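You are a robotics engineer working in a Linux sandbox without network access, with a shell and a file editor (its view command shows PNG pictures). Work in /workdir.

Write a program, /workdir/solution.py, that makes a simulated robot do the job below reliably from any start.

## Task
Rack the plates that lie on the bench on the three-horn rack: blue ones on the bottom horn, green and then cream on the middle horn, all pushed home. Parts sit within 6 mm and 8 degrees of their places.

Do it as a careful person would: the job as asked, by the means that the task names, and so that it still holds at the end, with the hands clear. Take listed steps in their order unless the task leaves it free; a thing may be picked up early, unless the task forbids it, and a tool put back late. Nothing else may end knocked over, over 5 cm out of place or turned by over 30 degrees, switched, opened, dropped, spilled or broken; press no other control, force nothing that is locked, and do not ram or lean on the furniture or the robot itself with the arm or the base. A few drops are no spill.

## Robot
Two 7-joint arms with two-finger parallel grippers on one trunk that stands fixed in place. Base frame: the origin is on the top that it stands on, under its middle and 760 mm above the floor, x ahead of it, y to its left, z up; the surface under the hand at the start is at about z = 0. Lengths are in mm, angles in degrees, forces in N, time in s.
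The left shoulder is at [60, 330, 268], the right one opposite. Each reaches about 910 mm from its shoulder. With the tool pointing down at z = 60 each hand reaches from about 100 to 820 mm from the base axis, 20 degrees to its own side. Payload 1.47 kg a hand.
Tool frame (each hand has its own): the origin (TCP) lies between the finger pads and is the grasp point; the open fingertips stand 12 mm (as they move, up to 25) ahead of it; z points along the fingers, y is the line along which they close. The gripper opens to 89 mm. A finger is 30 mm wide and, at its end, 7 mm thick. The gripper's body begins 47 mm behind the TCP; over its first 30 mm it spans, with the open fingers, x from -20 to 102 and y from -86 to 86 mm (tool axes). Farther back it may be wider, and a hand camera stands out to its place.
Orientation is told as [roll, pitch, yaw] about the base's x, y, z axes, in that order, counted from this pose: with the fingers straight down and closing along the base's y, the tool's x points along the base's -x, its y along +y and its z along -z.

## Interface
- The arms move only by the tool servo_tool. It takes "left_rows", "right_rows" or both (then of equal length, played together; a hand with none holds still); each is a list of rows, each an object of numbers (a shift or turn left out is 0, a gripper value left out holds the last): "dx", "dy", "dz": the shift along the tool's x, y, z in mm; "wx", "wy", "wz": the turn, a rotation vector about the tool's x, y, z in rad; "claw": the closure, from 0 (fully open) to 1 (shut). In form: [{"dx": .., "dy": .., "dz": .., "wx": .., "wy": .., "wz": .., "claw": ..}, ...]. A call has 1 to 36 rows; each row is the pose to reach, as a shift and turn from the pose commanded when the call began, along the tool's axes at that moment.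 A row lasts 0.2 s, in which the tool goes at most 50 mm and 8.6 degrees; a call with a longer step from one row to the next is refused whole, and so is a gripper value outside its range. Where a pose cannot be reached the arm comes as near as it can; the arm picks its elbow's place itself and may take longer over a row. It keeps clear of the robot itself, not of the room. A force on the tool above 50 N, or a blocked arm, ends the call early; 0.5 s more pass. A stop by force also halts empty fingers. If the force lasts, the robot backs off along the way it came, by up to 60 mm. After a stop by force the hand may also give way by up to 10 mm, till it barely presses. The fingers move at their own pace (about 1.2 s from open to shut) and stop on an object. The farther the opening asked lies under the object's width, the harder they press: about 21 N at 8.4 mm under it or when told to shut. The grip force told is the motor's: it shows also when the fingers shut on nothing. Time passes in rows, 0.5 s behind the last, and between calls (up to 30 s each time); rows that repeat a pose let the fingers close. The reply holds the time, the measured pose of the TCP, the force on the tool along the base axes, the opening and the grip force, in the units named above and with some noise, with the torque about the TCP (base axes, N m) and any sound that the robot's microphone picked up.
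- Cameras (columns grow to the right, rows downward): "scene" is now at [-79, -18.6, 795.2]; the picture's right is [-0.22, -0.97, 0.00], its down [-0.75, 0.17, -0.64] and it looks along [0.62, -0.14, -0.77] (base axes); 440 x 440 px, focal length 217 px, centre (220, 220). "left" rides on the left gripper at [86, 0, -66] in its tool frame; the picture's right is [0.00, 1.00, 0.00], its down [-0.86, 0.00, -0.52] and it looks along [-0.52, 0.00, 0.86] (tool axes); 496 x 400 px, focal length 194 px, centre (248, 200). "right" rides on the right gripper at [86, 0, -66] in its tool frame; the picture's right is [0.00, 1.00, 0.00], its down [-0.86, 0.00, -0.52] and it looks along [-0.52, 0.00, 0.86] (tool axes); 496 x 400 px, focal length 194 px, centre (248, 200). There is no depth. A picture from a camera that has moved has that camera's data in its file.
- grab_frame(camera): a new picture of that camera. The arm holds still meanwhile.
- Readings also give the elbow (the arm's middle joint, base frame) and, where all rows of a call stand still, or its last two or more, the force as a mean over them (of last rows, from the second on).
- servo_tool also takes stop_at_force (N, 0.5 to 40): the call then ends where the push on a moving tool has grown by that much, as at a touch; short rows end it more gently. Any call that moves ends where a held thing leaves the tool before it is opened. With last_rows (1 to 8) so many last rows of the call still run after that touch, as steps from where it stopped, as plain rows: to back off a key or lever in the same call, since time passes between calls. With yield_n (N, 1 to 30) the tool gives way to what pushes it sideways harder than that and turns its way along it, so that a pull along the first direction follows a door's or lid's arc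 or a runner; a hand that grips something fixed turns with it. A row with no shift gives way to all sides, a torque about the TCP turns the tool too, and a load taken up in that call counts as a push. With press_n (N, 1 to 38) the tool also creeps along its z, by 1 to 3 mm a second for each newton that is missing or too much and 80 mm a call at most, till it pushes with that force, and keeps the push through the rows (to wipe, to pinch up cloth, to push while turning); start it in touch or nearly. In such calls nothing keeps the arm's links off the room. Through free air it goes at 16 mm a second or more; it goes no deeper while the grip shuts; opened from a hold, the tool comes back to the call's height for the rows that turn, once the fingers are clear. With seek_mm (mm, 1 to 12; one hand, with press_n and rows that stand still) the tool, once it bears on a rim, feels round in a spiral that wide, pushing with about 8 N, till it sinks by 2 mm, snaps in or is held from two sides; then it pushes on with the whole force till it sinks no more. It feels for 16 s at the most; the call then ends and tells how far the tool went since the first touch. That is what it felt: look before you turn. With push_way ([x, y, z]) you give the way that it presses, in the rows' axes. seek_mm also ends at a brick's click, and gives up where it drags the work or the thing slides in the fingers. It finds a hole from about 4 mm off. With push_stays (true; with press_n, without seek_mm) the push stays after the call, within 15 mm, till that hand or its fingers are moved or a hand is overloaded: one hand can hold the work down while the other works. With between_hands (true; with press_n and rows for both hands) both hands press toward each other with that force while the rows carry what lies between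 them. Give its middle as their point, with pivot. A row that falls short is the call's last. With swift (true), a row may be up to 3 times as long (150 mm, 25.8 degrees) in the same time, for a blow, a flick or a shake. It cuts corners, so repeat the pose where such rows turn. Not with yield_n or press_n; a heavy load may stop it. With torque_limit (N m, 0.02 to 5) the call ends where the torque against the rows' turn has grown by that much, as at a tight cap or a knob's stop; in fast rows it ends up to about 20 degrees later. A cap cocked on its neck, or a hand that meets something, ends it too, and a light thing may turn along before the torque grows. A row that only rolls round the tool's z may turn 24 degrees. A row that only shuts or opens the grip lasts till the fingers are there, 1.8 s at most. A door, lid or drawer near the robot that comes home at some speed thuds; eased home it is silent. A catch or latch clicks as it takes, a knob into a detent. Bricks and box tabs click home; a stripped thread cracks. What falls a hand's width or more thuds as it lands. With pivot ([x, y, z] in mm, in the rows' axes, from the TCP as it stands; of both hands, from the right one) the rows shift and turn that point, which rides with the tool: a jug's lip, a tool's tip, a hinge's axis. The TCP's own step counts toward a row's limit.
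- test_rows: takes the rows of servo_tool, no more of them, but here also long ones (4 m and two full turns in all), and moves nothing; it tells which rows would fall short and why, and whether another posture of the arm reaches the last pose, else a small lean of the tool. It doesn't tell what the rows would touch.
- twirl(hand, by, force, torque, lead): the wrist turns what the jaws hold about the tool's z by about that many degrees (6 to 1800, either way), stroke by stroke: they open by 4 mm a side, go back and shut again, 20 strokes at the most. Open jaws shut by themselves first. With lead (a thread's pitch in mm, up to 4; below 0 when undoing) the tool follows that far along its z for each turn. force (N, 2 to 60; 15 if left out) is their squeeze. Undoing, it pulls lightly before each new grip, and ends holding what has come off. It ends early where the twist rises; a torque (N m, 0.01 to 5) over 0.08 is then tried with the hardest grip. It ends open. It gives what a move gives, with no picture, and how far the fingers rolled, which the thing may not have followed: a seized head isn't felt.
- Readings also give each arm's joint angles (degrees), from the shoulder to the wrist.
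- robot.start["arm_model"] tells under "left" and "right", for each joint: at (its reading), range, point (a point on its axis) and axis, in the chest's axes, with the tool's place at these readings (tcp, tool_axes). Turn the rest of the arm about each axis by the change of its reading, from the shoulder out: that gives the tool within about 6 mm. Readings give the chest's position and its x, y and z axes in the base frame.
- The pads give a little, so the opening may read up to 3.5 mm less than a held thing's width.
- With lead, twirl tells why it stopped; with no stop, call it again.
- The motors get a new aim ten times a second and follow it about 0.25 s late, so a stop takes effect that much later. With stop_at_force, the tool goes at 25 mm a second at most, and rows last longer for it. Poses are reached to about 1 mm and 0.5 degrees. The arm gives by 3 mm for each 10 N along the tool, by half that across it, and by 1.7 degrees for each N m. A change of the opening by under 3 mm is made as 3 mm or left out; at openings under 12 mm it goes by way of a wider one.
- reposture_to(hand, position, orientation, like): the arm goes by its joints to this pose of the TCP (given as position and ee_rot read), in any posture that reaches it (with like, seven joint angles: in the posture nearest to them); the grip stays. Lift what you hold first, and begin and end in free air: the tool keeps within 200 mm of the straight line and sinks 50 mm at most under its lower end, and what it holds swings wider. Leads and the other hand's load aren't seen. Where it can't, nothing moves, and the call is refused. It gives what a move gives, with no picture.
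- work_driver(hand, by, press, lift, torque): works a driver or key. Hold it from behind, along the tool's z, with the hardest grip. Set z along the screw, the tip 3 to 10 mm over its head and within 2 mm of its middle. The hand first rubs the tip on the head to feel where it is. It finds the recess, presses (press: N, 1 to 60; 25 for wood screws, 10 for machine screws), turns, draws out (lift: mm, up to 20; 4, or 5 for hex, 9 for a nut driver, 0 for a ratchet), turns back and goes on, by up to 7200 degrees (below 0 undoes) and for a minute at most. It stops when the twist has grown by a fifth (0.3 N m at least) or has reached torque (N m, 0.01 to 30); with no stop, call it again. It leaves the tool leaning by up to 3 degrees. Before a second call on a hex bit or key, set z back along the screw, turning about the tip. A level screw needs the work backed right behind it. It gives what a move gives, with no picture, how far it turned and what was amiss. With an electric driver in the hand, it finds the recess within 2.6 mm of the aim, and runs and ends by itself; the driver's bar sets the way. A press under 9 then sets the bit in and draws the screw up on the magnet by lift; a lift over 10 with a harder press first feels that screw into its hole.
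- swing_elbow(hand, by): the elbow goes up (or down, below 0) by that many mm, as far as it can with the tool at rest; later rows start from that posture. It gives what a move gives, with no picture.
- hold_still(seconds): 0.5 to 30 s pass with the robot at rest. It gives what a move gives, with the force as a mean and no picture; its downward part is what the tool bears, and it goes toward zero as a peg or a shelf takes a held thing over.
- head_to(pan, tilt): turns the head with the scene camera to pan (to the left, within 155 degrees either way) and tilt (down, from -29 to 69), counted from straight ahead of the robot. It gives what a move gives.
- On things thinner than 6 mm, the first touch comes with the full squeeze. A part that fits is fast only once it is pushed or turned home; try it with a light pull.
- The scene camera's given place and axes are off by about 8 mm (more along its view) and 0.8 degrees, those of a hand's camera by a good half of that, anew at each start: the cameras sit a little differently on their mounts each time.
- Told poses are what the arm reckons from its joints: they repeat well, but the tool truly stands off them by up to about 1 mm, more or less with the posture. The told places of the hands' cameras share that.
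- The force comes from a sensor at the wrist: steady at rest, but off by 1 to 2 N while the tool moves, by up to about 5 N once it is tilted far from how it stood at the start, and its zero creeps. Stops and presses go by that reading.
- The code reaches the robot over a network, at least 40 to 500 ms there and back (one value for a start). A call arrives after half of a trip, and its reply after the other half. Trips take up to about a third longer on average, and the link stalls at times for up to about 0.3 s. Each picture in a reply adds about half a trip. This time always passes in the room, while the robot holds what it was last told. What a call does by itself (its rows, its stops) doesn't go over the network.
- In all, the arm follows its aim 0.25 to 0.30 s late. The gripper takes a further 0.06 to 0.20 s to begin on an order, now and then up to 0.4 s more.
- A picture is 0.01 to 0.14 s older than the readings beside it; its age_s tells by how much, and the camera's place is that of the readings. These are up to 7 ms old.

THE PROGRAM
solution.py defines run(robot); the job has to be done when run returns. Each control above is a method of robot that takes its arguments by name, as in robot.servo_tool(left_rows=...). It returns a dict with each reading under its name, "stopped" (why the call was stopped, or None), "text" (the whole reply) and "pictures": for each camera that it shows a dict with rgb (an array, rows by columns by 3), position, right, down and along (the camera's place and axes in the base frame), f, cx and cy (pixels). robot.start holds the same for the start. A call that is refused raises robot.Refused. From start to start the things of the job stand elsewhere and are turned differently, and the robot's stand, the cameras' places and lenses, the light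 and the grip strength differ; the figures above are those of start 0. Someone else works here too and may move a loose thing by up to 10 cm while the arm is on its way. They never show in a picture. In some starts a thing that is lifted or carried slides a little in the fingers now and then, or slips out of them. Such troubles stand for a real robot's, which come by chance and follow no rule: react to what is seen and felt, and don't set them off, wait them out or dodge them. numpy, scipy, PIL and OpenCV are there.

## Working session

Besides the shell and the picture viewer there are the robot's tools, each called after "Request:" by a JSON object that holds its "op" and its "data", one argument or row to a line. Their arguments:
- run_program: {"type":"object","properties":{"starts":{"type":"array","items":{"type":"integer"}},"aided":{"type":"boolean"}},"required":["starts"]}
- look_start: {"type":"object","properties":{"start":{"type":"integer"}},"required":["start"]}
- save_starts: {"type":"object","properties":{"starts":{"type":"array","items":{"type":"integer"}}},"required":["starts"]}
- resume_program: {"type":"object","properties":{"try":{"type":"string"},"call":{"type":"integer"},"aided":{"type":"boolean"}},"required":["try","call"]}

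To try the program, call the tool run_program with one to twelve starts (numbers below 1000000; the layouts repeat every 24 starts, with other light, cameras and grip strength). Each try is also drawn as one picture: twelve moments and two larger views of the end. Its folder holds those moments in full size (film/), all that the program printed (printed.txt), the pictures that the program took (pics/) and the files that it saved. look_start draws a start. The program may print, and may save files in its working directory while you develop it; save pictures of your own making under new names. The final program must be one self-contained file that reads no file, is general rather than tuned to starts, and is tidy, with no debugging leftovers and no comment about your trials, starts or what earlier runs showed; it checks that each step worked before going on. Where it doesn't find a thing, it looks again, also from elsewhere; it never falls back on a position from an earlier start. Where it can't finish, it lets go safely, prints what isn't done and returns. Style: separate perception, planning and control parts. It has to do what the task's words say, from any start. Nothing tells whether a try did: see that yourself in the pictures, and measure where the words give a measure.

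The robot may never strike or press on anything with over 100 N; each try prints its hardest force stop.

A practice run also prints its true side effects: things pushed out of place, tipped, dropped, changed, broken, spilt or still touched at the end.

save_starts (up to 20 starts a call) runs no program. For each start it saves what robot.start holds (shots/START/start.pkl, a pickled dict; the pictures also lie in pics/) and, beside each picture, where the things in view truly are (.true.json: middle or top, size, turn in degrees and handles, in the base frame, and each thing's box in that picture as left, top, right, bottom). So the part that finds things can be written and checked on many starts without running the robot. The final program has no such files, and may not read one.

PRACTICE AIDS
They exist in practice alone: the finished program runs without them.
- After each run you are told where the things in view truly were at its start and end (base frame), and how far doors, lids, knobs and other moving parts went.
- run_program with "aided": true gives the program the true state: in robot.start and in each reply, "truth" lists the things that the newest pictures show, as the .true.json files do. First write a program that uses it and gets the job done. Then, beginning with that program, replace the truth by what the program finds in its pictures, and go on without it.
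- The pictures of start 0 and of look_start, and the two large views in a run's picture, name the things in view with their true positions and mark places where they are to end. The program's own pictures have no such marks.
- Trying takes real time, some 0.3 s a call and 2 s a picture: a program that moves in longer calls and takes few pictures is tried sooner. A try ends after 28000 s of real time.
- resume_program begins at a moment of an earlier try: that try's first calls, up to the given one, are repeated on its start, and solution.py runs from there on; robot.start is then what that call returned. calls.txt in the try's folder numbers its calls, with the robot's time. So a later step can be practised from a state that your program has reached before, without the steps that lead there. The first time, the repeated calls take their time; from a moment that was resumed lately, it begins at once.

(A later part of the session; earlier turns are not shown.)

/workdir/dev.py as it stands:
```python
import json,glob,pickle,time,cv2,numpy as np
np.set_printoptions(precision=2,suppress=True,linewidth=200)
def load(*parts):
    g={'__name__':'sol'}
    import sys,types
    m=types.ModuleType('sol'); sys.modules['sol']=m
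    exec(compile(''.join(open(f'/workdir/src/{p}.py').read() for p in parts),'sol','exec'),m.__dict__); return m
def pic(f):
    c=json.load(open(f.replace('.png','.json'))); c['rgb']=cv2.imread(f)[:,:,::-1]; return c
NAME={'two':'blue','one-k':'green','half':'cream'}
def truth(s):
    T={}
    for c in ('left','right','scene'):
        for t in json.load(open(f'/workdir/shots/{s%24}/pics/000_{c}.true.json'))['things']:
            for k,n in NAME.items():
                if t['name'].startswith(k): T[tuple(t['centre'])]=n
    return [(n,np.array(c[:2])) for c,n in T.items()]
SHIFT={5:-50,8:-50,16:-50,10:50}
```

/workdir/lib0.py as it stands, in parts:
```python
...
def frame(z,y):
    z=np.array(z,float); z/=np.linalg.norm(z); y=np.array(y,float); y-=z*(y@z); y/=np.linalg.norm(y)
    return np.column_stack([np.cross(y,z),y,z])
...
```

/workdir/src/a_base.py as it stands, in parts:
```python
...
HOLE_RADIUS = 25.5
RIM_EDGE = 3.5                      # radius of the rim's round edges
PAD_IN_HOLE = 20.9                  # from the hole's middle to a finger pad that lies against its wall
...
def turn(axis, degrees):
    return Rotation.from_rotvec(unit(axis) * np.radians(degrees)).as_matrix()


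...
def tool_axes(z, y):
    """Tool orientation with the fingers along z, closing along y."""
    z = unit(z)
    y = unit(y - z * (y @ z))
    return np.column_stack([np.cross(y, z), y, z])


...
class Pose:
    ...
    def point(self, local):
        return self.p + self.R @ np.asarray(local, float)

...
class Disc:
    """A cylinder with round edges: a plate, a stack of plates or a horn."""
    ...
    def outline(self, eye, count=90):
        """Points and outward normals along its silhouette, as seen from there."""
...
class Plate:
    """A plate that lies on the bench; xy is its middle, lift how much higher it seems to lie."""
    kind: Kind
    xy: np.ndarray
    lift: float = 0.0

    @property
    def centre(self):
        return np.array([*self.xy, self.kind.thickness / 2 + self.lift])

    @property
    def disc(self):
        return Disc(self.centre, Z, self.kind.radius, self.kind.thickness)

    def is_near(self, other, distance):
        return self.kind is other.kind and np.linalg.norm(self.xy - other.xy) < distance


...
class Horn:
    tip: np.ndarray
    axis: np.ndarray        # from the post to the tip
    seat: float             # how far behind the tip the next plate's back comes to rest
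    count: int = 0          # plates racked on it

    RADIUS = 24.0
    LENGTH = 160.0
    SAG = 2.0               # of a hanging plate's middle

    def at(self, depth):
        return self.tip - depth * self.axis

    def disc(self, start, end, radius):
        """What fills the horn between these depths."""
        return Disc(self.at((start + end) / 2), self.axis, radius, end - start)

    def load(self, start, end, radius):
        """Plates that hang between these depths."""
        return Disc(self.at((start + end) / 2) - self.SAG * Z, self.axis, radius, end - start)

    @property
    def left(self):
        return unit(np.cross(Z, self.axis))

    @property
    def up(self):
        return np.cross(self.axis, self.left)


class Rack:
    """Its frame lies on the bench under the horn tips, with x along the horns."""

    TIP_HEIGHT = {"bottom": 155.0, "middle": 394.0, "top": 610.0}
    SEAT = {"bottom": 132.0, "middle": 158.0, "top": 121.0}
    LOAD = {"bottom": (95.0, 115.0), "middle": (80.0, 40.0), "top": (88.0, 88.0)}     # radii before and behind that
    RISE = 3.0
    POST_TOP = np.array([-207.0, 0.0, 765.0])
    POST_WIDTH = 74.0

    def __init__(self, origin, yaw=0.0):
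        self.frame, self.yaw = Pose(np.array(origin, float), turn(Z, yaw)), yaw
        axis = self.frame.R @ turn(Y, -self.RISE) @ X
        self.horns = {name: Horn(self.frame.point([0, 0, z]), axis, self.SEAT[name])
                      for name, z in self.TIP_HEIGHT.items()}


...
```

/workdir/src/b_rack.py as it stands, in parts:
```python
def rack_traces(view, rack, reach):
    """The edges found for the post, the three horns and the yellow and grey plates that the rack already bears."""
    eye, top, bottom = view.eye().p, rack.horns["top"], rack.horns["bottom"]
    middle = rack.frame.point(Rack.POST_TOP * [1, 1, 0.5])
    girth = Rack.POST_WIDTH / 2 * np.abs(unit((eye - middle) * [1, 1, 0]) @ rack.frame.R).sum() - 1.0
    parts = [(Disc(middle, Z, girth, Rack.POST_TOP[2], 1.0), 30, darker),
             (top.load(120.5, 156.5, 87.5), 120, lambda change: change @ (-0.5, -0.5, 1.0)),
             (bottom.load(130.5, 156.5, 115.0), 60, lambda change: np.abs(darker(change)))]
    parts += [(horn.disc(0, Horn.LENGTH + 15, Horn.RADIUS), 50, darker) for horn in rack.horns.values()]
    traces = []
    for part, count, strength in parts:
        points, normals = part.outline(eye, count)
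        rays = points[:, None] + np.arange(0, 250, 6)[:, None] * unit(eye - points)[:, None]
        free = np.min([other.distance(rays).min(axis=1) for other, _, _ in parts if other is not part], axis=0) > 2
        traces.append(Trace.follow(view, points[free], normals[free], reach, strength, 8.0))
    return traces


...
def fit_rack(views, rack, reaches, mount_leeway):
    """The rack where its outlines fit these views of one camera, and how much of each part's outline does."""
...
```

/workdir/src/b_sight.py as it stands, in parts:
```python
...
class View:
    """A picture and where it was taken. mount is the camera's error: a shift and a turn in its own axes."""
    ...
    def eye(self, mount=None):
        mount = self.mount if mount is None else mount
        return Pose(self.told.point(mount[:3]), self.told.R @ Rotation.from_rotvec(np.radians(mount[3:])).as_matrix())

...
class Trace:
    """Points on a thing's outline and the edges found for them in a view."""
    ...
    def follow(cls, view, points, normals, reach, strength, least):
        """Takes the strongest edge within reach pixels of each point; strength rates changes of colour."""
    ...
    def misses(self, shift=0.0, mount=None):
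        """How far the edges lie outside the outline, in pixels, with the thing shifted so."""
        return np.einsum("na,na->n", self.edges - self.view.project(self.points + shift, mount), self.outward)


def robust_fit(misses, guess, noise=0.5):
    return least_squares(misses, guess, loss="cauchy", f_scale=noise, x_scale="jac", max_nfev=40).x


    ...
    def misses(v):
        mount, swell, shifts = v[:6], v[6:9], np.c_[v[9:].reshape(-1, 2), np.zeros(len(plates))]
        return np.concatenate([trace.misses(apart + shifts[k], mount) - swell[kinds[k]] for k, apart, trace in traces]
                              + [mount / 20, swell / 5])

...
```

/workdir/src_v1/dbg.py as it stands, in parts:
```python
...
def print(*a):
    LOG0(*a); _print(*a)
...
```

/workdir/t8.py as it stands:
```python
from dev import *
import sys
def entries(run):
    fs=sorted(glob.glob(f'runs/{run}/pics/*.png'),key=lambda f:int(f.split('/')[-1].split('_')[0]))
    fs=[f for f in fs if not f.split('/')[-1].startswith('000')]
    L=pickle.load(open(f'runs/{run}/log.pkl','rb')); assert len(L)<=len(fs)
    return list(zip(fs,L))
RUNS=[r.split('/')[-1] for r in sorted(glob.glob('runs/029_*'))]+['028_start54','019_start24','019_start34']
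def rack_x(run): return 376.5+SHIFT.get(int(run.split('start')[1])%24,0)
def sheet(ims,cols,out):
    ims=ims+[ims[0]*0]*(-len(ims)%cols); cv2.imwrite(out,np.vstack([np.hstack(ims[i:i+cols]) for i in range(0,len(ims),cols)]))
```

```bash
cd /workdir; cat > t19.py <<'E'
from t8 import *
m=load('a_base','b_sight','b_rack')
np.set_printoptions(precision=1)
K={k.name:k for k in m.KINDS}
HUE={'blue':(-0.9,0,1.),'green':(-.5,1,-.5),'cream':(.4,.6,-1)}
def nominal(kind):
    R=m.tool_axes(-m.Y-m.Z,m.X); return (-kind.pinch*m.turn(m.X,-5)@m.Z)@R
def fit_held(view,tool,kind,held):
    for reach in(24,12,6,3,2):
        d=m.Disc(tool.point(held),tool.R[:,1],kind.radius,kind.thickness)
        P,N=d.outline(view.eye().p,240)
        st=(lambda c:-c@HUE[kind.name]) if reach>4 else (lambda c:np.linalg.norm(c,axis=-1))
        t=m.Trace.follow(view,P,N,reach,st,4)
        def res(v): return t.misses(v[:3]+np.cross(np.radians(v[3:]),t.points-d.centre))
        v=m.robust_fit(lambda v:np.r_[res(v),v[3:]/2],np.zeros(6),reach/6)
        held=held+v[:3]@tool.R
        tool=m.Pose(tool.point(held)-m.Rotation.from_rotvec(np.radians(v[3:])).as_matrix()@tool.R@held,m.Rotation.from_rotvec(np.radians(v[3:])).as_matrix()@tool.R)
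    return tool.point(held),tool.R[:,1],np.mean(abs(res(v))<1)*t.share,t,res(v)
ims=[]
for r in ['028_start54','019_start24','019_start34']:
    rack=m.Rack([rack_x(r),-600,0])
    for f,l in entries(r):
        if not l['tag'].startswith('band'): continue
        kind=K[l['tag'].split()[1]]; tool=m.Pose(*l['pose']['right'])
        view=m.View(pic(f),l['mount'],False)
        tr=min((np.array(t['centre']) for t in l['truth'] if 'plate' in t['name']),key=lambda c:np.linalg.norm(c-tool.p))
        c,n,q,t,rs=fit_held(view,tool,kind,nominal(kind))
        horn=rack.horns[kind.horn]
        P,N=horn.disc(0,70,23.5).outline(view.eye().p,200); keep=((P-horn.tip)@horn.axis<-6)&((P-horn.tip)@horn.axis>-60)
        P,N=P[keep],N[keep]
        h=m.Trace.follow(view,P,N,6,m.darker,3)
        hv=m.robust_fit(lambda v:np.r_[h.misses(np.r_[0,v]),v/30],np.zeros(2),.5)
        print(r[-2:],kind.name,'err',c-tr,'slip',tr-tool.point(nominal(kind)),round(q,2),'horn',hv,round(h.share*np.mean(abs(h.misses(np.r_[0,hv]))<1),2),'rel',(c-tr)[1:]-hv)
        im=cv2.resize(cv2.imread(f),None,fx=2,fy=2,interpolation=cv2.INTER_CUBIC); im=(255*(im/255.)**.6).astype(np.uint8)
        for tt in(t,h):
            for u in tt.edges: cv2.circle(im,tuple(np.round(((u+.5)*2-.5)*8).astype(int)),8,(0,0,255),-1,cv2.LINE_AA,3)
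        ims.append(im[:680,100:640])
sheet([ims[i] for i in(0,3,6,9,14,21)],3,'pics/ov.png')
E
time python3 t19.py
```

```text
54 blue err [-0.2 -0.3 -0.1] slip [-0.8 -0.8  2.6] 0.64 horn [ 1.  -1.4] 0.89 rel [-1.3  1.3]
54 blue err [-0.2 -0.1 -0.4] slip [-0.7 -0.7  2.4] 0.61 horn [ 1.4 -1. ] 0.89 rel [-1.5  0.6]
54 blue err [-1.   1.3 -2.1] slip [-0.1 -0.9  0.5] 0.55 horn [ 0.6 -1.8] 0.8 rel [ 0.6 -0.3]
54 blue err [-0.1 -0.4 -0.6] slip [-0.5 -0.6  0.4] 0.6 horn [ 1.4 -1.3] 0.93 rel [-1.8  0.6]
54 blue err [-0.3  1.  -1.8] slip [-0.8 -1.1  1.8] 0.59 horn [ 1.  -1.6] 0.79 rel [ 0.  -0.2]
54 blue err [-0.2  0.8 -1.6] slip [-0.7 -0.8  1.5] 0.54 horn [ 1.2 -1.1] 0.89 rel [-0.4 -0.5]
54 green err [ 0.4 -0.3 -0.9] slip [-1.2 -0.4  0.2] 0.81 horn [1.3 0.3] 0.55 rel [-1.6 -1.1]
54 green err [ 0.6 -0.2 -0.7] slip [-1.3 -0.6  0.2] 0.8 horn [1.5 0.5] 0.75 rel [-1.8 -1.2]
54 green err [ 0.3  0.2 -0.5] slip [-0.8 -1.7 -0.9] 0.82 horn [1.  0.1] 0.44 rel [-0.8 -0.6]
54 green err [ 0.3 -0.2 -0.2] slip [-0.8 -1.1 -0.9] 0.82 horn [1.2 0.5] 0.81 rel [-1.4 -0.7]
54 green err [ 0.  -0.4  0.1] slip [-1.   0.1  0.7] 0.82 horn [ 0.4 -0.1] 0.65 rel [-0.8  0.2]
54 green err [-0.  -0.6 -0.2] slip [-0.6  0.4  1.2] 0.84 horn [1.3 0.4] 0.81 rel [-1.9 -0.6]
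54 green err [ 0.2 -0.5 -0.3] slip [-1.2  1.7 -0.5] 0.78 horn [ 0.2 -0.3] 0.64 rel [-0.8  0. ]
54 green err [ 0.4 -0.  -0.1] slip [-0.9  1.3 -0.3] 0.76 horn [1.4 0.6] 0.81 rel [-1.4 -0.7]
54 cream err [ 0.4 -0.4 -0.6] slip [-0.9  1.5 -0.3] 0.88 horn [1.  0.4] 0.58 rel [-1.4 -0.9]
54 cream err [ 0.1 -0.  -0.2] slip [-0.6  1.5 -0.7] 0.84 horn [4.2 0.7] 0.69 rel [-4.2 -1. ]
54 cream err [ 1.  -0.1 -0.7] slip [-0.9  0.5  0.9] 0.83 horn [1.  0.1] 0.67 rel [-1.1 -0.8]
54 cream err [ 0.8 -0.2  0. ] slip [-1.1  0.5  0.2] 0.82 horn [1.5 0.5] 0.56 rel [-1.7 -0.5]
54 cream err [ 0.6  0.4 -0.4] slip [-0.8 -1.   1.1] 0.88 horn [1.4 0.1] 0.73 rel [-1.  -0.6]
54 cream err [0.5 0.1 0.2] slip [-1.1 -1.   0.8] 0.88 horn [1.2 0.3] 0.72 rel [-1. -0.]
54 cream err [ 0.8  0.2 -0.4] slip [-1.   0.8  0.1] 0.86 horn [1.4 0.1] 0.68 rel [-1.2 -0.5]
54 cream err [ 0.5 -0.1  0.2] slip [-1.   1.  -0.6] 0.81 horn [1.5 0.3] 0.59 rel [-1.5 -0.1]
24 blue err [-2.7 -1.7  0.8] slip [0.5 0.1 1.3] 0.5 horn [-0.1 -0.5] 0.66 rel [-1.6  1.3]
24 blue err [-2.5 -1.9  0.2] slip [0.3 0.1 1.7] 0.52 horn [-0.5 -1. ] 0.3 rel [-1.4  1.2]
24 blue err [-3.1 -1.   0.9] slip [0.5 0.  1.6] 0.5 horn [-0.  -0.5] 0.45 rel [-1.   1.4]
24 blue err [-3.3 -1.2  0.5] slip [1.1 0.2 1.7] 0.51 horn [-0.6 -1.3] 0.2 rel [-0.6  1.8]
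24 blue err [-2.3 -1.3  0.4] slip [ 0.7 -0.5  0.3] 0.58 horn [-0.9 -1.3] 0.37 rel [-0.5  1.6]
24 blue err [-3.2 -1.9 -0. ] slip [ 1.2 -0.4  0.5] 0.55 horn [-0.8 -1.2] 0.19 rel [-1.1  1.2]
24 green err [-1.1 -1.1  0.2] slip [0.6 1.6 0.2] 0.62 horn [0.1 1. ] 0.72 rel [-1.2 -0.7]
24 green err [-1.  -1.3  0.7] slip [ 0.6  1.8 -0.1] 0.68 horn [3.1 1.1] 0.5 rel [-4.3 -0.4]
24 green err [-1.3 -1.  -0.2] slip [ 0.7 -0.  -0.7] 0.67 horn [0.3 0.9] 0.72 rel [-1.3 -1.1]
24 green err [-1.1 -1.6 -0.2] slip [ 0.4  0.5 -0.7] 0.69 horn [2.4 0.9] 0.56 rel [-4.  -1.1]
24 green err [-1.9 -1.4 -0.1] slip [ 0.7 -0.3  0.6] 0.69 horn [2.4 0.9] 0.66 rel [-3.8 -1. ]
24 green err [ 0.1 -1.5  0.7] slip [-0.2 -0.5  0.1] 0.72 horn [3.8 0.8] 0.59 rel [-5.4 -0.1]
24 green err [-0.3 -1.2  1. ] slip [-0.2  1.1 -1.4] 0.7 horn [-0.4  0.9] 0.59 rel [-0.8  0.1]
24 green err [-0.2 -1.8  0.2] slip [ 0.1  1.5 -0.4] 0.69 horn [-0.2  0.9] 0.56 rel [-1.6 -0.7]
24 cream err [-1.  -1.3  0.9] slip [ 0.7 -0.1 -1.9] 0.87 horn [-0.5  1. ] 0.53 rel [-0.8 -0.1]
24 cream err [-0.9 -1.1  0.6] slip [ 0.8  0.1 -1.6] 0.89 horn [0.1 0.7] 0.71 rel [-1.2 -0.1]
24 cream err [-1.  -1.1  0.9] slip [ 0.4  1.9 -1.5] 0.93 horn [-0.   0.9] 0.66 rel [-1.1 -0. ]
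24 cream err [-1.  -1.  -0.2] slip [ 0.7  1.7 -0.4] 0.98 horn [0.  0.7] 0.74 rel [-1.  -0.9]
24 cream err [-0.8 -0.9  0.1] slip [0.3 0.6 0.7] 0.91 horn [-0.1  0.7] 0.72 rel [-0.8 -0.5]
24 cream err [-0.7 -1.3  0.3] slip [0.1 0.8 0.9] 0.91 horn [0.1 0.8] 0.74 rel [-1.5 -0.5]
24 cream err [-0.5 -1.5  0.4] slip [ 0.2  0.5 -7.7] 0.93 horn [-0.5  0.9] 0.67 rel [-1.  -0.5]
24 cream err [-1.3 -1.3  0.4] slip [ 1.   0.6 -8.3] 0.99 horn [-0.   0.5] 0.56 rel [-1.3 -0.1]
34 blue err [-1.5 -1.3 -0.7] slip [ 0.4 -2.   1.9] 0.57 horn [-0.4 -1.5] 0.9 rel [-0.9  0.7]
34 blue err [-0.6 -1.1 -0.8] slip [-0.2 -2.   1.9] 0.58 horn [-0.2 -1.1] 0.68 rel [-0.9  0.4]
34 blue err [-0.7 -0.8 -0.2] slip [-0.1 -0.8  1.6] 0.51 horn [-0.8 -2. ] 0.72 rel [-0.1  1.7]
34 blue err [-0.4 -0.7 -0.8] slip [-0.4 -0.8  2.2] 0.53 horn [ 0.2 -1.1] 0.68 rel [-0.9  0.3]
34 blue err [-1.5 -1.2 -0.1] slip [ 0.4 -1.6  1.2] 0.56 horn [-1.2 -2.1] 0.72 rel [0. 2.]
34 blue err [-1.1 -1.3 -0.7] slip [ 0.2 -1.4  1.3] 0.57 horn [-0.4 -1.4] 0.68 rel [-0.8  0.7]
34 green err [-0.8 -1.2 -0.5] slip [ 0.5  0.1 -0.1] 0.72 horn [-0.3  0.1] 0.86 rel [-0.9 -0.5]
34 green err [-0.1 -1.3 -0.1] slip [ 0.4  0.4 -0.5] 0.68 horn [-0.4  0. ] 0.84 rel [-0.9 -0.1]
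34 green err [-0.5 -0.5 -0.3] slip [ 0.4  1.5 -0.2] 0.68 horn [0.1 0.1] 0.59 rel [-0.6 -0.4]
34 green err [-0.1 -0.6 -0.4] slip [ 0.7  1.5 -0.3] 0.66 horn [-0.9 -0.1] 0.86 rel [ 0.3 -0.3]
34 green err [-0.4 -1.4 -0.3] slip [ 0.1  0.1 -0.4] 0.71 horn [0. 0.] 0.63 rel [-1.4 -0.3]
34 green err [ 0.8 -0.9 -0.5] slip [ 0.1 -0.5  0.1] 0.69 horn [0.  0.2] 0.84 rel [-0.9 -0.7]
34 green err [-1.  -1.5 -0.5] slip [ 0.7 -0.3 -0. ] 0.71 horn [0.2 0.1] 0.61 rel [-1.7 -0.6]
34 green err [ 0.3 -0.8  0.1] slip [ 0.1 -0.7  0.1] 0.68 horn [-0.4  0.3] 0.81 rel [-0.3 -0.2]
34 cream err [-0.3 -1.3  0. ] slip [ 0.4 -0.3  0.6] 0.82 horn [1.3 0.4] 0.45 rel [-2.6 -0.4]
34 cream err [ 0.5 -0.7  0.4] slip [ 0.  -0.6  0.1] 0.79 horn [-0.6  0.1] 0.64 rel [-0.   0.3]
34 cream err [ 0.1 -1.1  0.3] slip [0.8 0.9 0. ] 0.84 horn [0.2 0.4] 0.55 rel [-1.4 -0.1]
34 cream err [ 0.6 -1.3 -0.5] slip [0.1 0.9 0.6] 0.8 horn [-0.1  0.2] 0.51 rel [-1.3 -0.7]
34 cream err [ 0.8 -1.3 -0.1] slip [-0.3  2.  -0.1] 0.83 horn [-0.1  0. ] 0.71 rel [-1.2 -0.1]
34 cream err [-0.3 -1.  -0.5] slip [0.3 1.3 0.3] 0.82 horn [-0.3 -0. ] 0.64 rel [-0.6 -0.4]
34 cream err [ 0.7 -1.2  0.3] slip [ 0.3 -0.5  0.1] 0.82 horn [-0.3  0. ] 0.61 rel [-0.8  0.3]
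34 cream err [-0.2 -1.5  0.2] slip [ 0.1 -0.4  0.6] 0.83 horn [-0.6  0. ] 0.63 rel [-1.   0.1]
real	0m4.892s
user	0m4.724s
sys	0m0.281s
```

View /workdir/pics/ov.png

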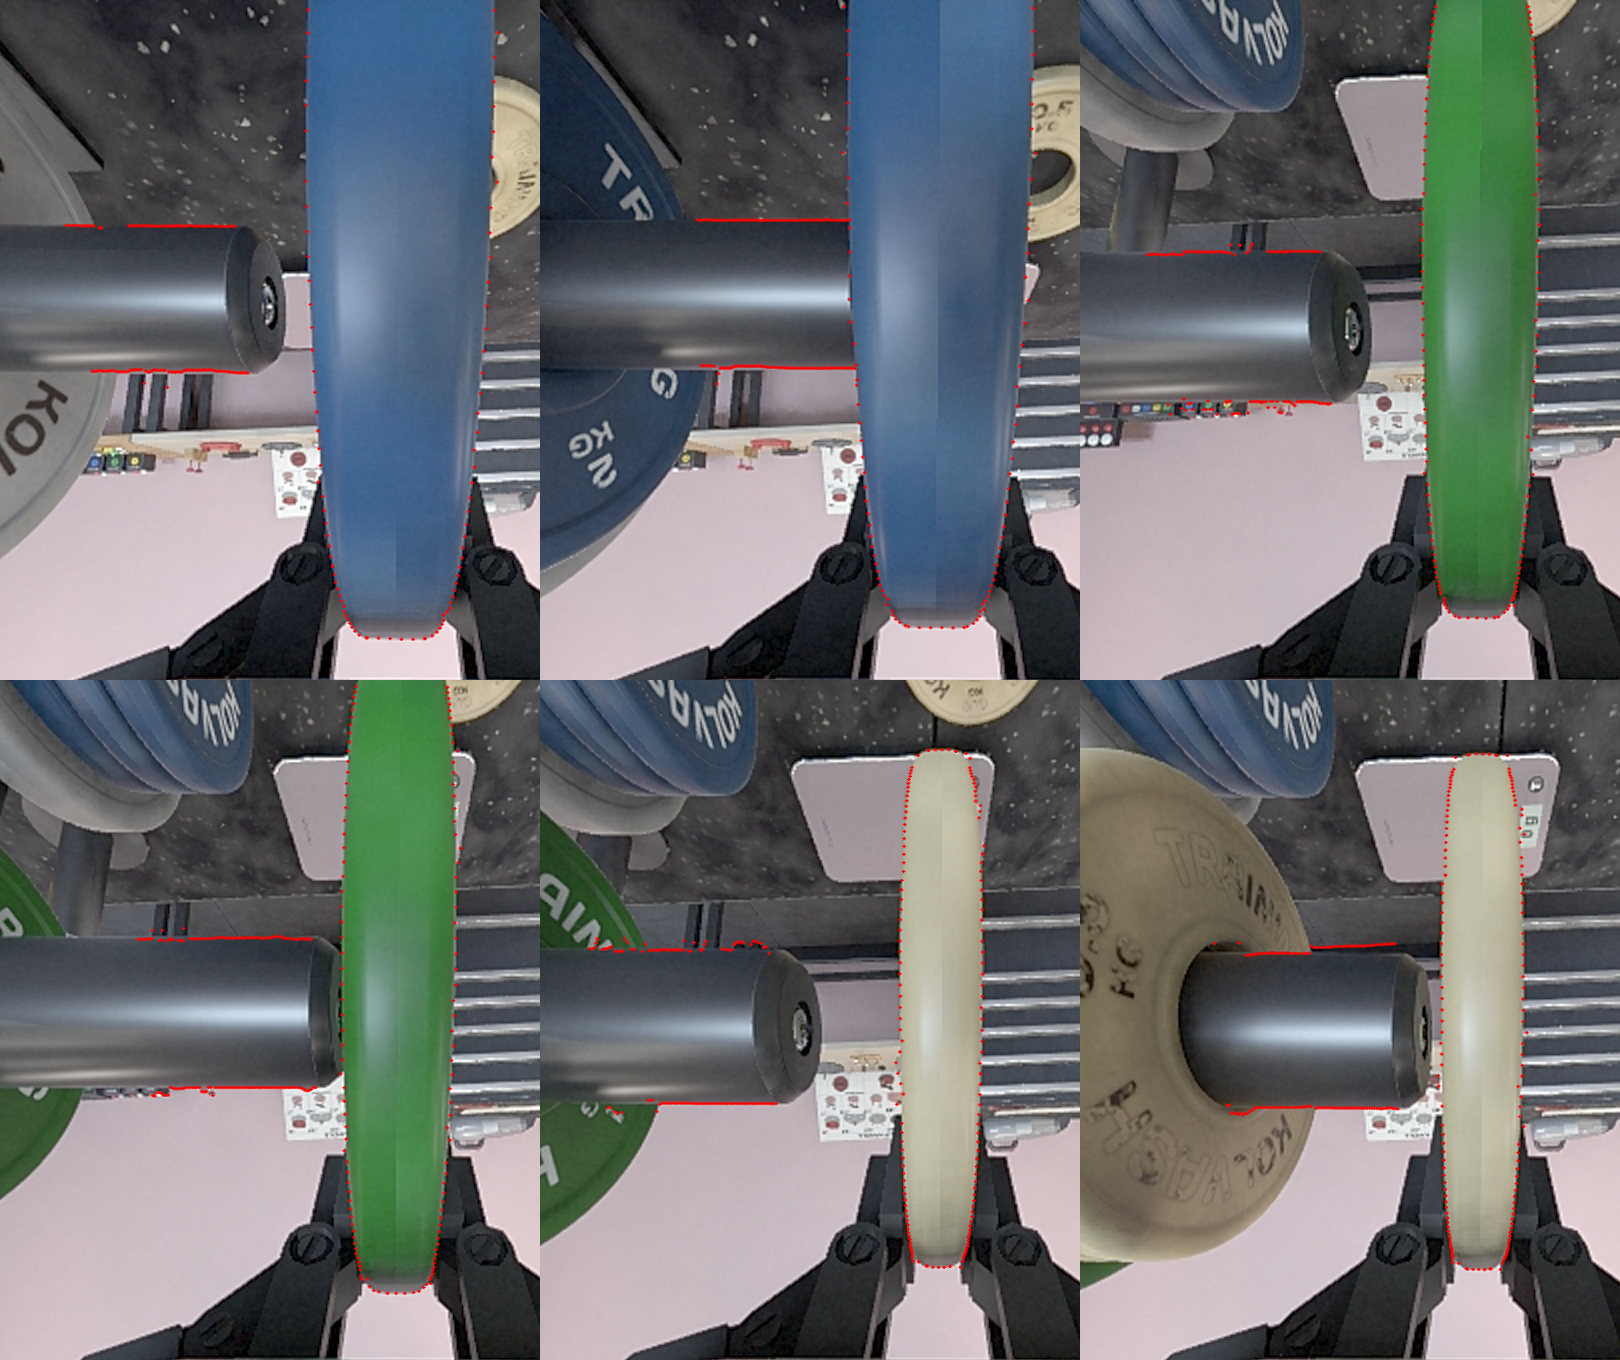

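```bash
cd /workdir; sed -i 's/"bottom": 155.0/"bottom": 154.4/; s/"middle": 394.0/"middle": 394.3/' src/a_base.py; cat > t16.py <<'E'
from t8 import *
m=load('a_base','b_sight','b_rack')
orig=m.rack_traces
D=[(np.array([rack_x(r),-600,0]),[m.View(pic(f),l['mount']) for f,l in entries(r) if l['tag']=='rack']) for r in RUNS[:13]]
for name,sel,rad,lee,vi in [('all',range(6),23.4,[1,1,1,.3,.3,.3],range(6)),('y+h',[1,3,4,5],23.4,[1,1,1,.3,.3,.3],range(6)),('h',[3,4,5],23.4,[1,1,1,.3,.3,.3],range(6)),
   ('h',[3,4,5],23.4,[.1,.1,.1,.5,.2,.2],range(6)),('y+h',[1,3,4,5],23.4,[.1,.1,.1,.5,.2,.2],range(6)),('all',range(6),23.4,[.1,.1,.1,.5,.2,.2],range(6)),('h',[3,4,5],23.4,[.1,.1,.1,.02,.02,.02],range(6)),('h',[3,4,5],24,[.1,.1,.1,.5,.2,.2],range(6))]:
    m.Horn.RADIUS=rad
    m.rack_traces=lambda *a:[t for k,t in enumerate(orig(*a)) if k in sel]
    A=[]
    for true,V in D:
        k,fit,mt=m.fit_rack([V[i] for i in vi],m.Rack(true+[2,-2,0]),(6,3,2),np.array(lee))
        A.append(np.r_[k.frame.p-true,k.yaw,mt-V[0].mount])
    print(name,rad,lee,'\n  mean',np.mean(A,0),'\n  std ',np.std(A,0),'max',np.abs(A).max(0)[:4])
E
python3 t16.py
```

```text
all 23.4 [1, 1, 1, 0.3, 0.3, 0.3] 
  mean [-0.15  0.88  0.66  0.76 -0.07  1.27  0.81  0.07 -0.08  0.07] 
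  std  [0.64 0.49 0.75 0.07 0.36 0.57 0.92 0.1  0.12 0.15] max [1.19 1.79 2.22 0.86]
y+h 23.4 [1, 1, 1, 0.3, 0.3, 0.3] 
  mean [ 0.25  0.5   0.88  0.3   0.35  1.09  0.62 -0.03 -0.11  0.02] 
  std  [0.87 0.54 0.74 0.14 0.44 0.66 0.89 0.16 0.12 0.15] max [2.24 1.65 2.19 0.5 ]
h 23.4 [1, 1, 1, 0.3, 0.3, 0.3] 
  mean [-0.02  0.93  1.05  0.86 -0.06 -0.12  0.72 -0.35 -0.09 -0.05] 
  std  [0.91 0.54 0.77 0.16 0.41 0.53 1.06 0.19 0.15 0.15] max [2.07 1.94 2.39 1.12]
h 23.4 [0.1, 0.1, 0.1, 0.5, 0.2, 0.2] 
  mean [ 0.39  1.09  1.34  0.97 -0.   -0.    0.01 -0.45 -0.02  0.  ] 
  std  [0.71 0.53 0.5  0.21 0.01 0.01 0.02 0.16 0.12 0.12] max [1.62 2.03 2.04 1.39]
y+h 23.4 [0.1, 0.1, 0.1, 0.5, 0.2, 0.2] 
  mean [ 0.38  0.66  0.02  0.47  0.01  0.02  0.01 -0.14 -0.03  0.07] 
  std  [0.86 0.5  0.47 0.2  0.01 0.01 0.02 0.14 0.13 0.13] max [1.78 1.63 0.84 0.76]
all 23.4 [0.1, 0.1, 0.1, 0.5, 0.2, 0.2] 
  mean [-0.19  0.98 -0.43  0.74  0.    0.02  0.03 -0.02 -0.08  0.04] 
  std  [0.61 0.51 0.35 0.06 0.01 0.01 0.03 0.1  0.1  0.14] max [1.01 1.83 0.85 0.84]
h 23.4 [0.1, 0.1, 0.1, 0.02, 0.02, 0.02] 
  mean [ 0.36  0.8  -0.45  0.88  0.    0.01  0.03 -0.01  0.   -0.  ] 
  std  [0.56 0.51 0.24 0.33 0.01 0.01 0.02 0.   0.   0.  ] max [1.08 2.13 1.02 1.41]
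h 24 [0.1, 0.1, 0.1, 0.5, 0.2, 0.2] 
  mean [-1.47  1.25  0.55  1.42  0.    0.01 -0.03 -0.2  -0.25 -0.23] 
  std  [1.12 0.52 0.58 0.29 0.   0.   0.01 0.19 0.17 0.08] max [3.93 2.69 1.48 1.97]
```

```bash
cd /workdir; cat > t20.py <<'E'
from t8 import *
m=load('a_base','b_sight','b_rack')
K={k.name:k for k in m.KINDS}
HUE={'blue':(-0.9,0,1.),'green':(-.5,1,-.5),'cream':(.4,.6,-1)}
def nominal(kind):
    R=m.tool_axes(-m.Y-m.Z,m.X); return (-kind.pinch*m.turn(m.X,-5)@m.Z)@R
def fit_held(view,tool,kind,held,edge,dt):
    c,ax=tool.point(held),tool.R[:,1]
    for reach in(24,12,6,3,2):
        d=m.Disc(c,ax,kind.radius,kind.thickness+dt,edge)
        P,N=d.outline(view.eye().p,240)
        st=(lambda c:-c@HUE[kind.name]) if reach>4 else (lambda c:np.linalg.norm(c,axis=-1))
        t=m.Trace.follow(view,P,N,reach,st,4)
        def res(v): return t.misses(v[:3]+np.cross(np.radians(v[3:]),t.points-d.centre))
        v=m.robust_fit(lambda v:np.r_[res(v),v[3:]/2],np.zeros(6),reach/6)
        c=c+v[:3]; ax=m.Rotation.from_rotvec(np.radians(v[3:])).as_matrix()@ax
    return c,np.median(abs(res(v))),np.mean(abs(res(v))<1)*t.share
D=[]
for r in ['028_start54','019_start24','019_start34']:
    for f,l in entries(r):
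        if not l['tag'].startswith('band'): continue
        kind=K[l['tag'].split()[1]]; tool=m.Pose(*l['pose']['right'])
        tr=min((np.array(t['centre']) for t in l['truth'] if 'plate' in t['name']),key=lambda c:np.linalg.norm(c-tool.p))
        D.append((m.View(pic(f),l['mount'],False),tool,kind,tr))
for edge,dt in((2.5,0),(3,0),(3.5,0),(4,0),(4.5,0),(3.5,-.3),(3,-.3)):
    print(edge,dt)
    for kind in m.KINDS:
        A=[]
        for v,tool,k,tr in D:
            if k is kind:
                c,med,q=fit_held(v,tool,k,nominal(k),edge,dt); A.append(np.r_[c-tr,med,q])
        print('   ',kind.name,np.mean(A,0),np.std(A,0)[:3])
E
python3 t20.py
```

```text
2.5 0
    blue [-1.39 -1.42 -0.83  0.24  0.52] [1.54 1.01 0.94]
    green [-0.29 -1.75 -0.48  0.26  0.68] [0.75 0.56 0.55]
    cream [-0.03 -1.75 -0.17  0.22  0.82] [0.8  0.6  0.58]
3 0
    blue [-1.33 -0.99 -0.7   0.26  0.53] [1.36 1.04 0.93]
    green [-0.24 -1.35 -0.19  0.28  0.69] [0.64 0.6  0.57]
    cream [-0.02 -1.26 -0.01  0.2   0.85] [0.75 0.58 0.49]
3.5 0
    blue [-1.38 -0.74 -0.41  0.28  0.56] [1.14 0.93 0.82]
    green [-0.27 -0.87 -0.12  0.26  0.73] [0.68 0.55 0.43]
    cream [-0.04 -0.79  0.07  0.19  0.86] [0.7  0.6  0.43]
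4 0
    blue [-1.15 -0.4  -0.2   0.25  0.58] [1.01 0.64 0.49]
    green [-0.31 -0.31 -0.2   0.23  0.74] [0.72 0.5  0.36]
    cream [-0.1  -0.48  0.29  0.19  0.86] [0.64 0.64 0.46]
4.5 0
    blue [-0.93  0.31 -0.33  0.23  0.58] [0.93 0.71 0.55]
    green [-0.32  0.31 -0.35  0.24  0.73] [0.7  0.48 0.34]
    cream [-0.2  -0.1   0.67  0.2   0.85] [0.6  0.59 0.43]
3.5 -0.3
    blue [-1.26 -0.17 -0.43  0.28  0.56] [1.08 0.76 0.48]
    green [-0.14 -0.01 -0.34  0.27  0.72] [0.84 0.56 0.36]
    cream [-0.09 -0.21  0.65  0.25  0.82] [0.64 0.74 0.49]
3 -0.3
    blue [-1.41 -0.26 -0.88  0.25  0.52] [1.37 1.13 0.89]
    green [-0.06 -0.59 -0.22  0.29  0.69] [0.61 0.61 0.47]
    cream [ 0.03 -0.57  0.18  0.27  0.84] [0.7  0.82 0.45]
```

```bash
cd /workdir; cat > t12.py <<'E'
from t8 import *
r='028_start54'
E=[(f,l) for f,l in entries(r) if l['tag'].startswith('push')]
ims=[cv2.imread(E[i][0]) for i in (0,2,3,6,7,10)]
sheet(ims,3,'pics/band54.png')
E
python3 t12.py; sed -i 's/^RIM_EDGE = 3.5 /RIM_EDGE = 4.3 /; s/    RADIUS = 24.0/    RADIUS = 23.5/' src/a_base.py; python3 - <<'E'
a=open('/workdir/src/a_base.py').read()
a=a.replace('''    def disc(self, start, end, radius):
        """What fills the horn between these depths."""
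        return Disc(self.at((start + end) / 2), self.axis, radius, end - start)
''','''    @property
    def disc(self):
        return Disc(self.at(self.LENGTH / 2), self.axis, self.RADIUS, self.LENGTH, edge=6.0)
''').replace("LENGTH = 160.0","LENGTH = 175.0          # from the tip to the post")
open('/workdir/src/a_base.py','w').write(a)
b=open('/workdir/src/b_rack.py').read().replace("horn.disc(0, Horn.LENGTH + 15, Horn.RADIUS)","horn.disc")
open('/workdir/src/b_rack.py','w').write(b)
s=open('/workdir/t16.py').read()
i=s.index("for name,sel"); j=s.index("    m.Horn.RADIUS=rad")
s=s[:i]+"for name,sel,rad,lee,vi in [(n,s,r,[.1,.1,.1,.5,.2,.2],range(6)) for n,s in(('all',range(6)),('y+h',[1,3,4,5]),('no post',[1,2,3,4,5])) for r in(23.2,23.5,23.8)]:\n"+s[j:]
open('/workdir/t16.py','w').write(s)
E
python3 t16.py
```

```text
all 23.2 [0.1, 0.1, 0.1, 0.5, 0.2, 0.2] 
  mean [ 1.53  0.36 -1.08  0.68 -0.    0.    0.04  0.11  0.1   0.13] 
  std  [0.66 0.52 0.51 0.16 0.01 0.01 0.02 0.12 0.1  0.14] max [2.58 1.29 1.76 0.98]
all 23.5 [0.1, 0.1, 0.1, 0.5, 0.2, 0.2] 
  mean [ 1.03  0.39 -0.81  0.54 -0.    0.01  0.02  0.09  0.04  0.05] 
  std  [0.57 0.53 0.42 0.09 0.01 0.01 0.03 0.12 0.09 0.14] max [1.93 1.38 1.42 0.82]
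all 23.8 [0.1, 0.1, 0.1, 0.5, 0.2, 0.2] 
  mean [ 0.47  0.38 -0.88  0.47 -0.    0.01 -0.    0.11 -0.04  0.02] 
  std  [0.61 0.55 0.35 0.07 0.01 0.01 0.03 0.11 0.09 0.13] max [1.37 1.33 1.43 0.6 ]
y+h 23.2 [0.1, 0.1, 0.1, 0.5, 0.2, 0.2] 
  mean [ 1.98  0.1  -0.25  0.38  0.01  0.01  0.02 -0.08  0.16  0.13] 
  std  [0.79 0.49 0.62 0.25 0.01 0.01 0.02 0.14 0.13 0.13] max [3.15 1.08 1.33 0.87]
y+h 23.5 [0.1, 0.1, 0.1, 0.5, 0.2, 0.2] 
  mean [ 1.27  0.15 -0.18  0.18  0.01  0.01  0.   -0.07  0.04  0.05] 
  std  [0.85 0.52 0.5  0.23 0.01 0.01 0.02 0.14 0.14 0.12] max [2.5  1.23 1.04 0.59]
y+h 23.8 [0.1, 0.1, 0.1, 0.5, 0.2, 0.2] 
  mean [ 0.6   0.11 -0.39 -0.05  0.01  0.01 -0.02  0.   -0.07 -0.02] 
  std  [1.02 0.63 0.43 0.23 0.01 0.01 0.02 0.12 0.17 0.08] max [1.87 1.63 1.31 0.44]
no post 23.2 [0.1, 0.1, 0.1, 0.5, 0.2, 0.2] 
  mean [ 1.73  0.07 -1.02  0.41  0.01  0.02  0.03  0.11  0.13  0.14] 
  std  [0.71 0.51 0.51 0.13 0.01 0.01 0.02 0.13 0.12 0.12] max [2.85 1.02 1.78 0.58]
no post 23.5 [0.1, 0.1, 0.1, 0.5, 0.2, 0.2] 
  mean [ 1.14  0.12 -0.85  0.25  0.01  0.02  0.01  0.1   0.04  0.06] 
  std  [0.79 0.53 0.46 0.15 0.01 0.02 0.02 0.13 0.13 0.11] max [2.38 1.21 1.57 0.44]
no post 23.8 [0.1, 0.1, 0.1, 0.5, 0.2, 0.2] 
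  mean [ 0.52  0.09 -0.96  0.03  0.01  0.02 -0.01  0.15 -0.06 -0.01] 
  std  [0.96 0.64 0.41 0.17 0.01 0.02 0.02 0.12 0.17 0.08] max [1.95 1.64 1.61 0.31]
```

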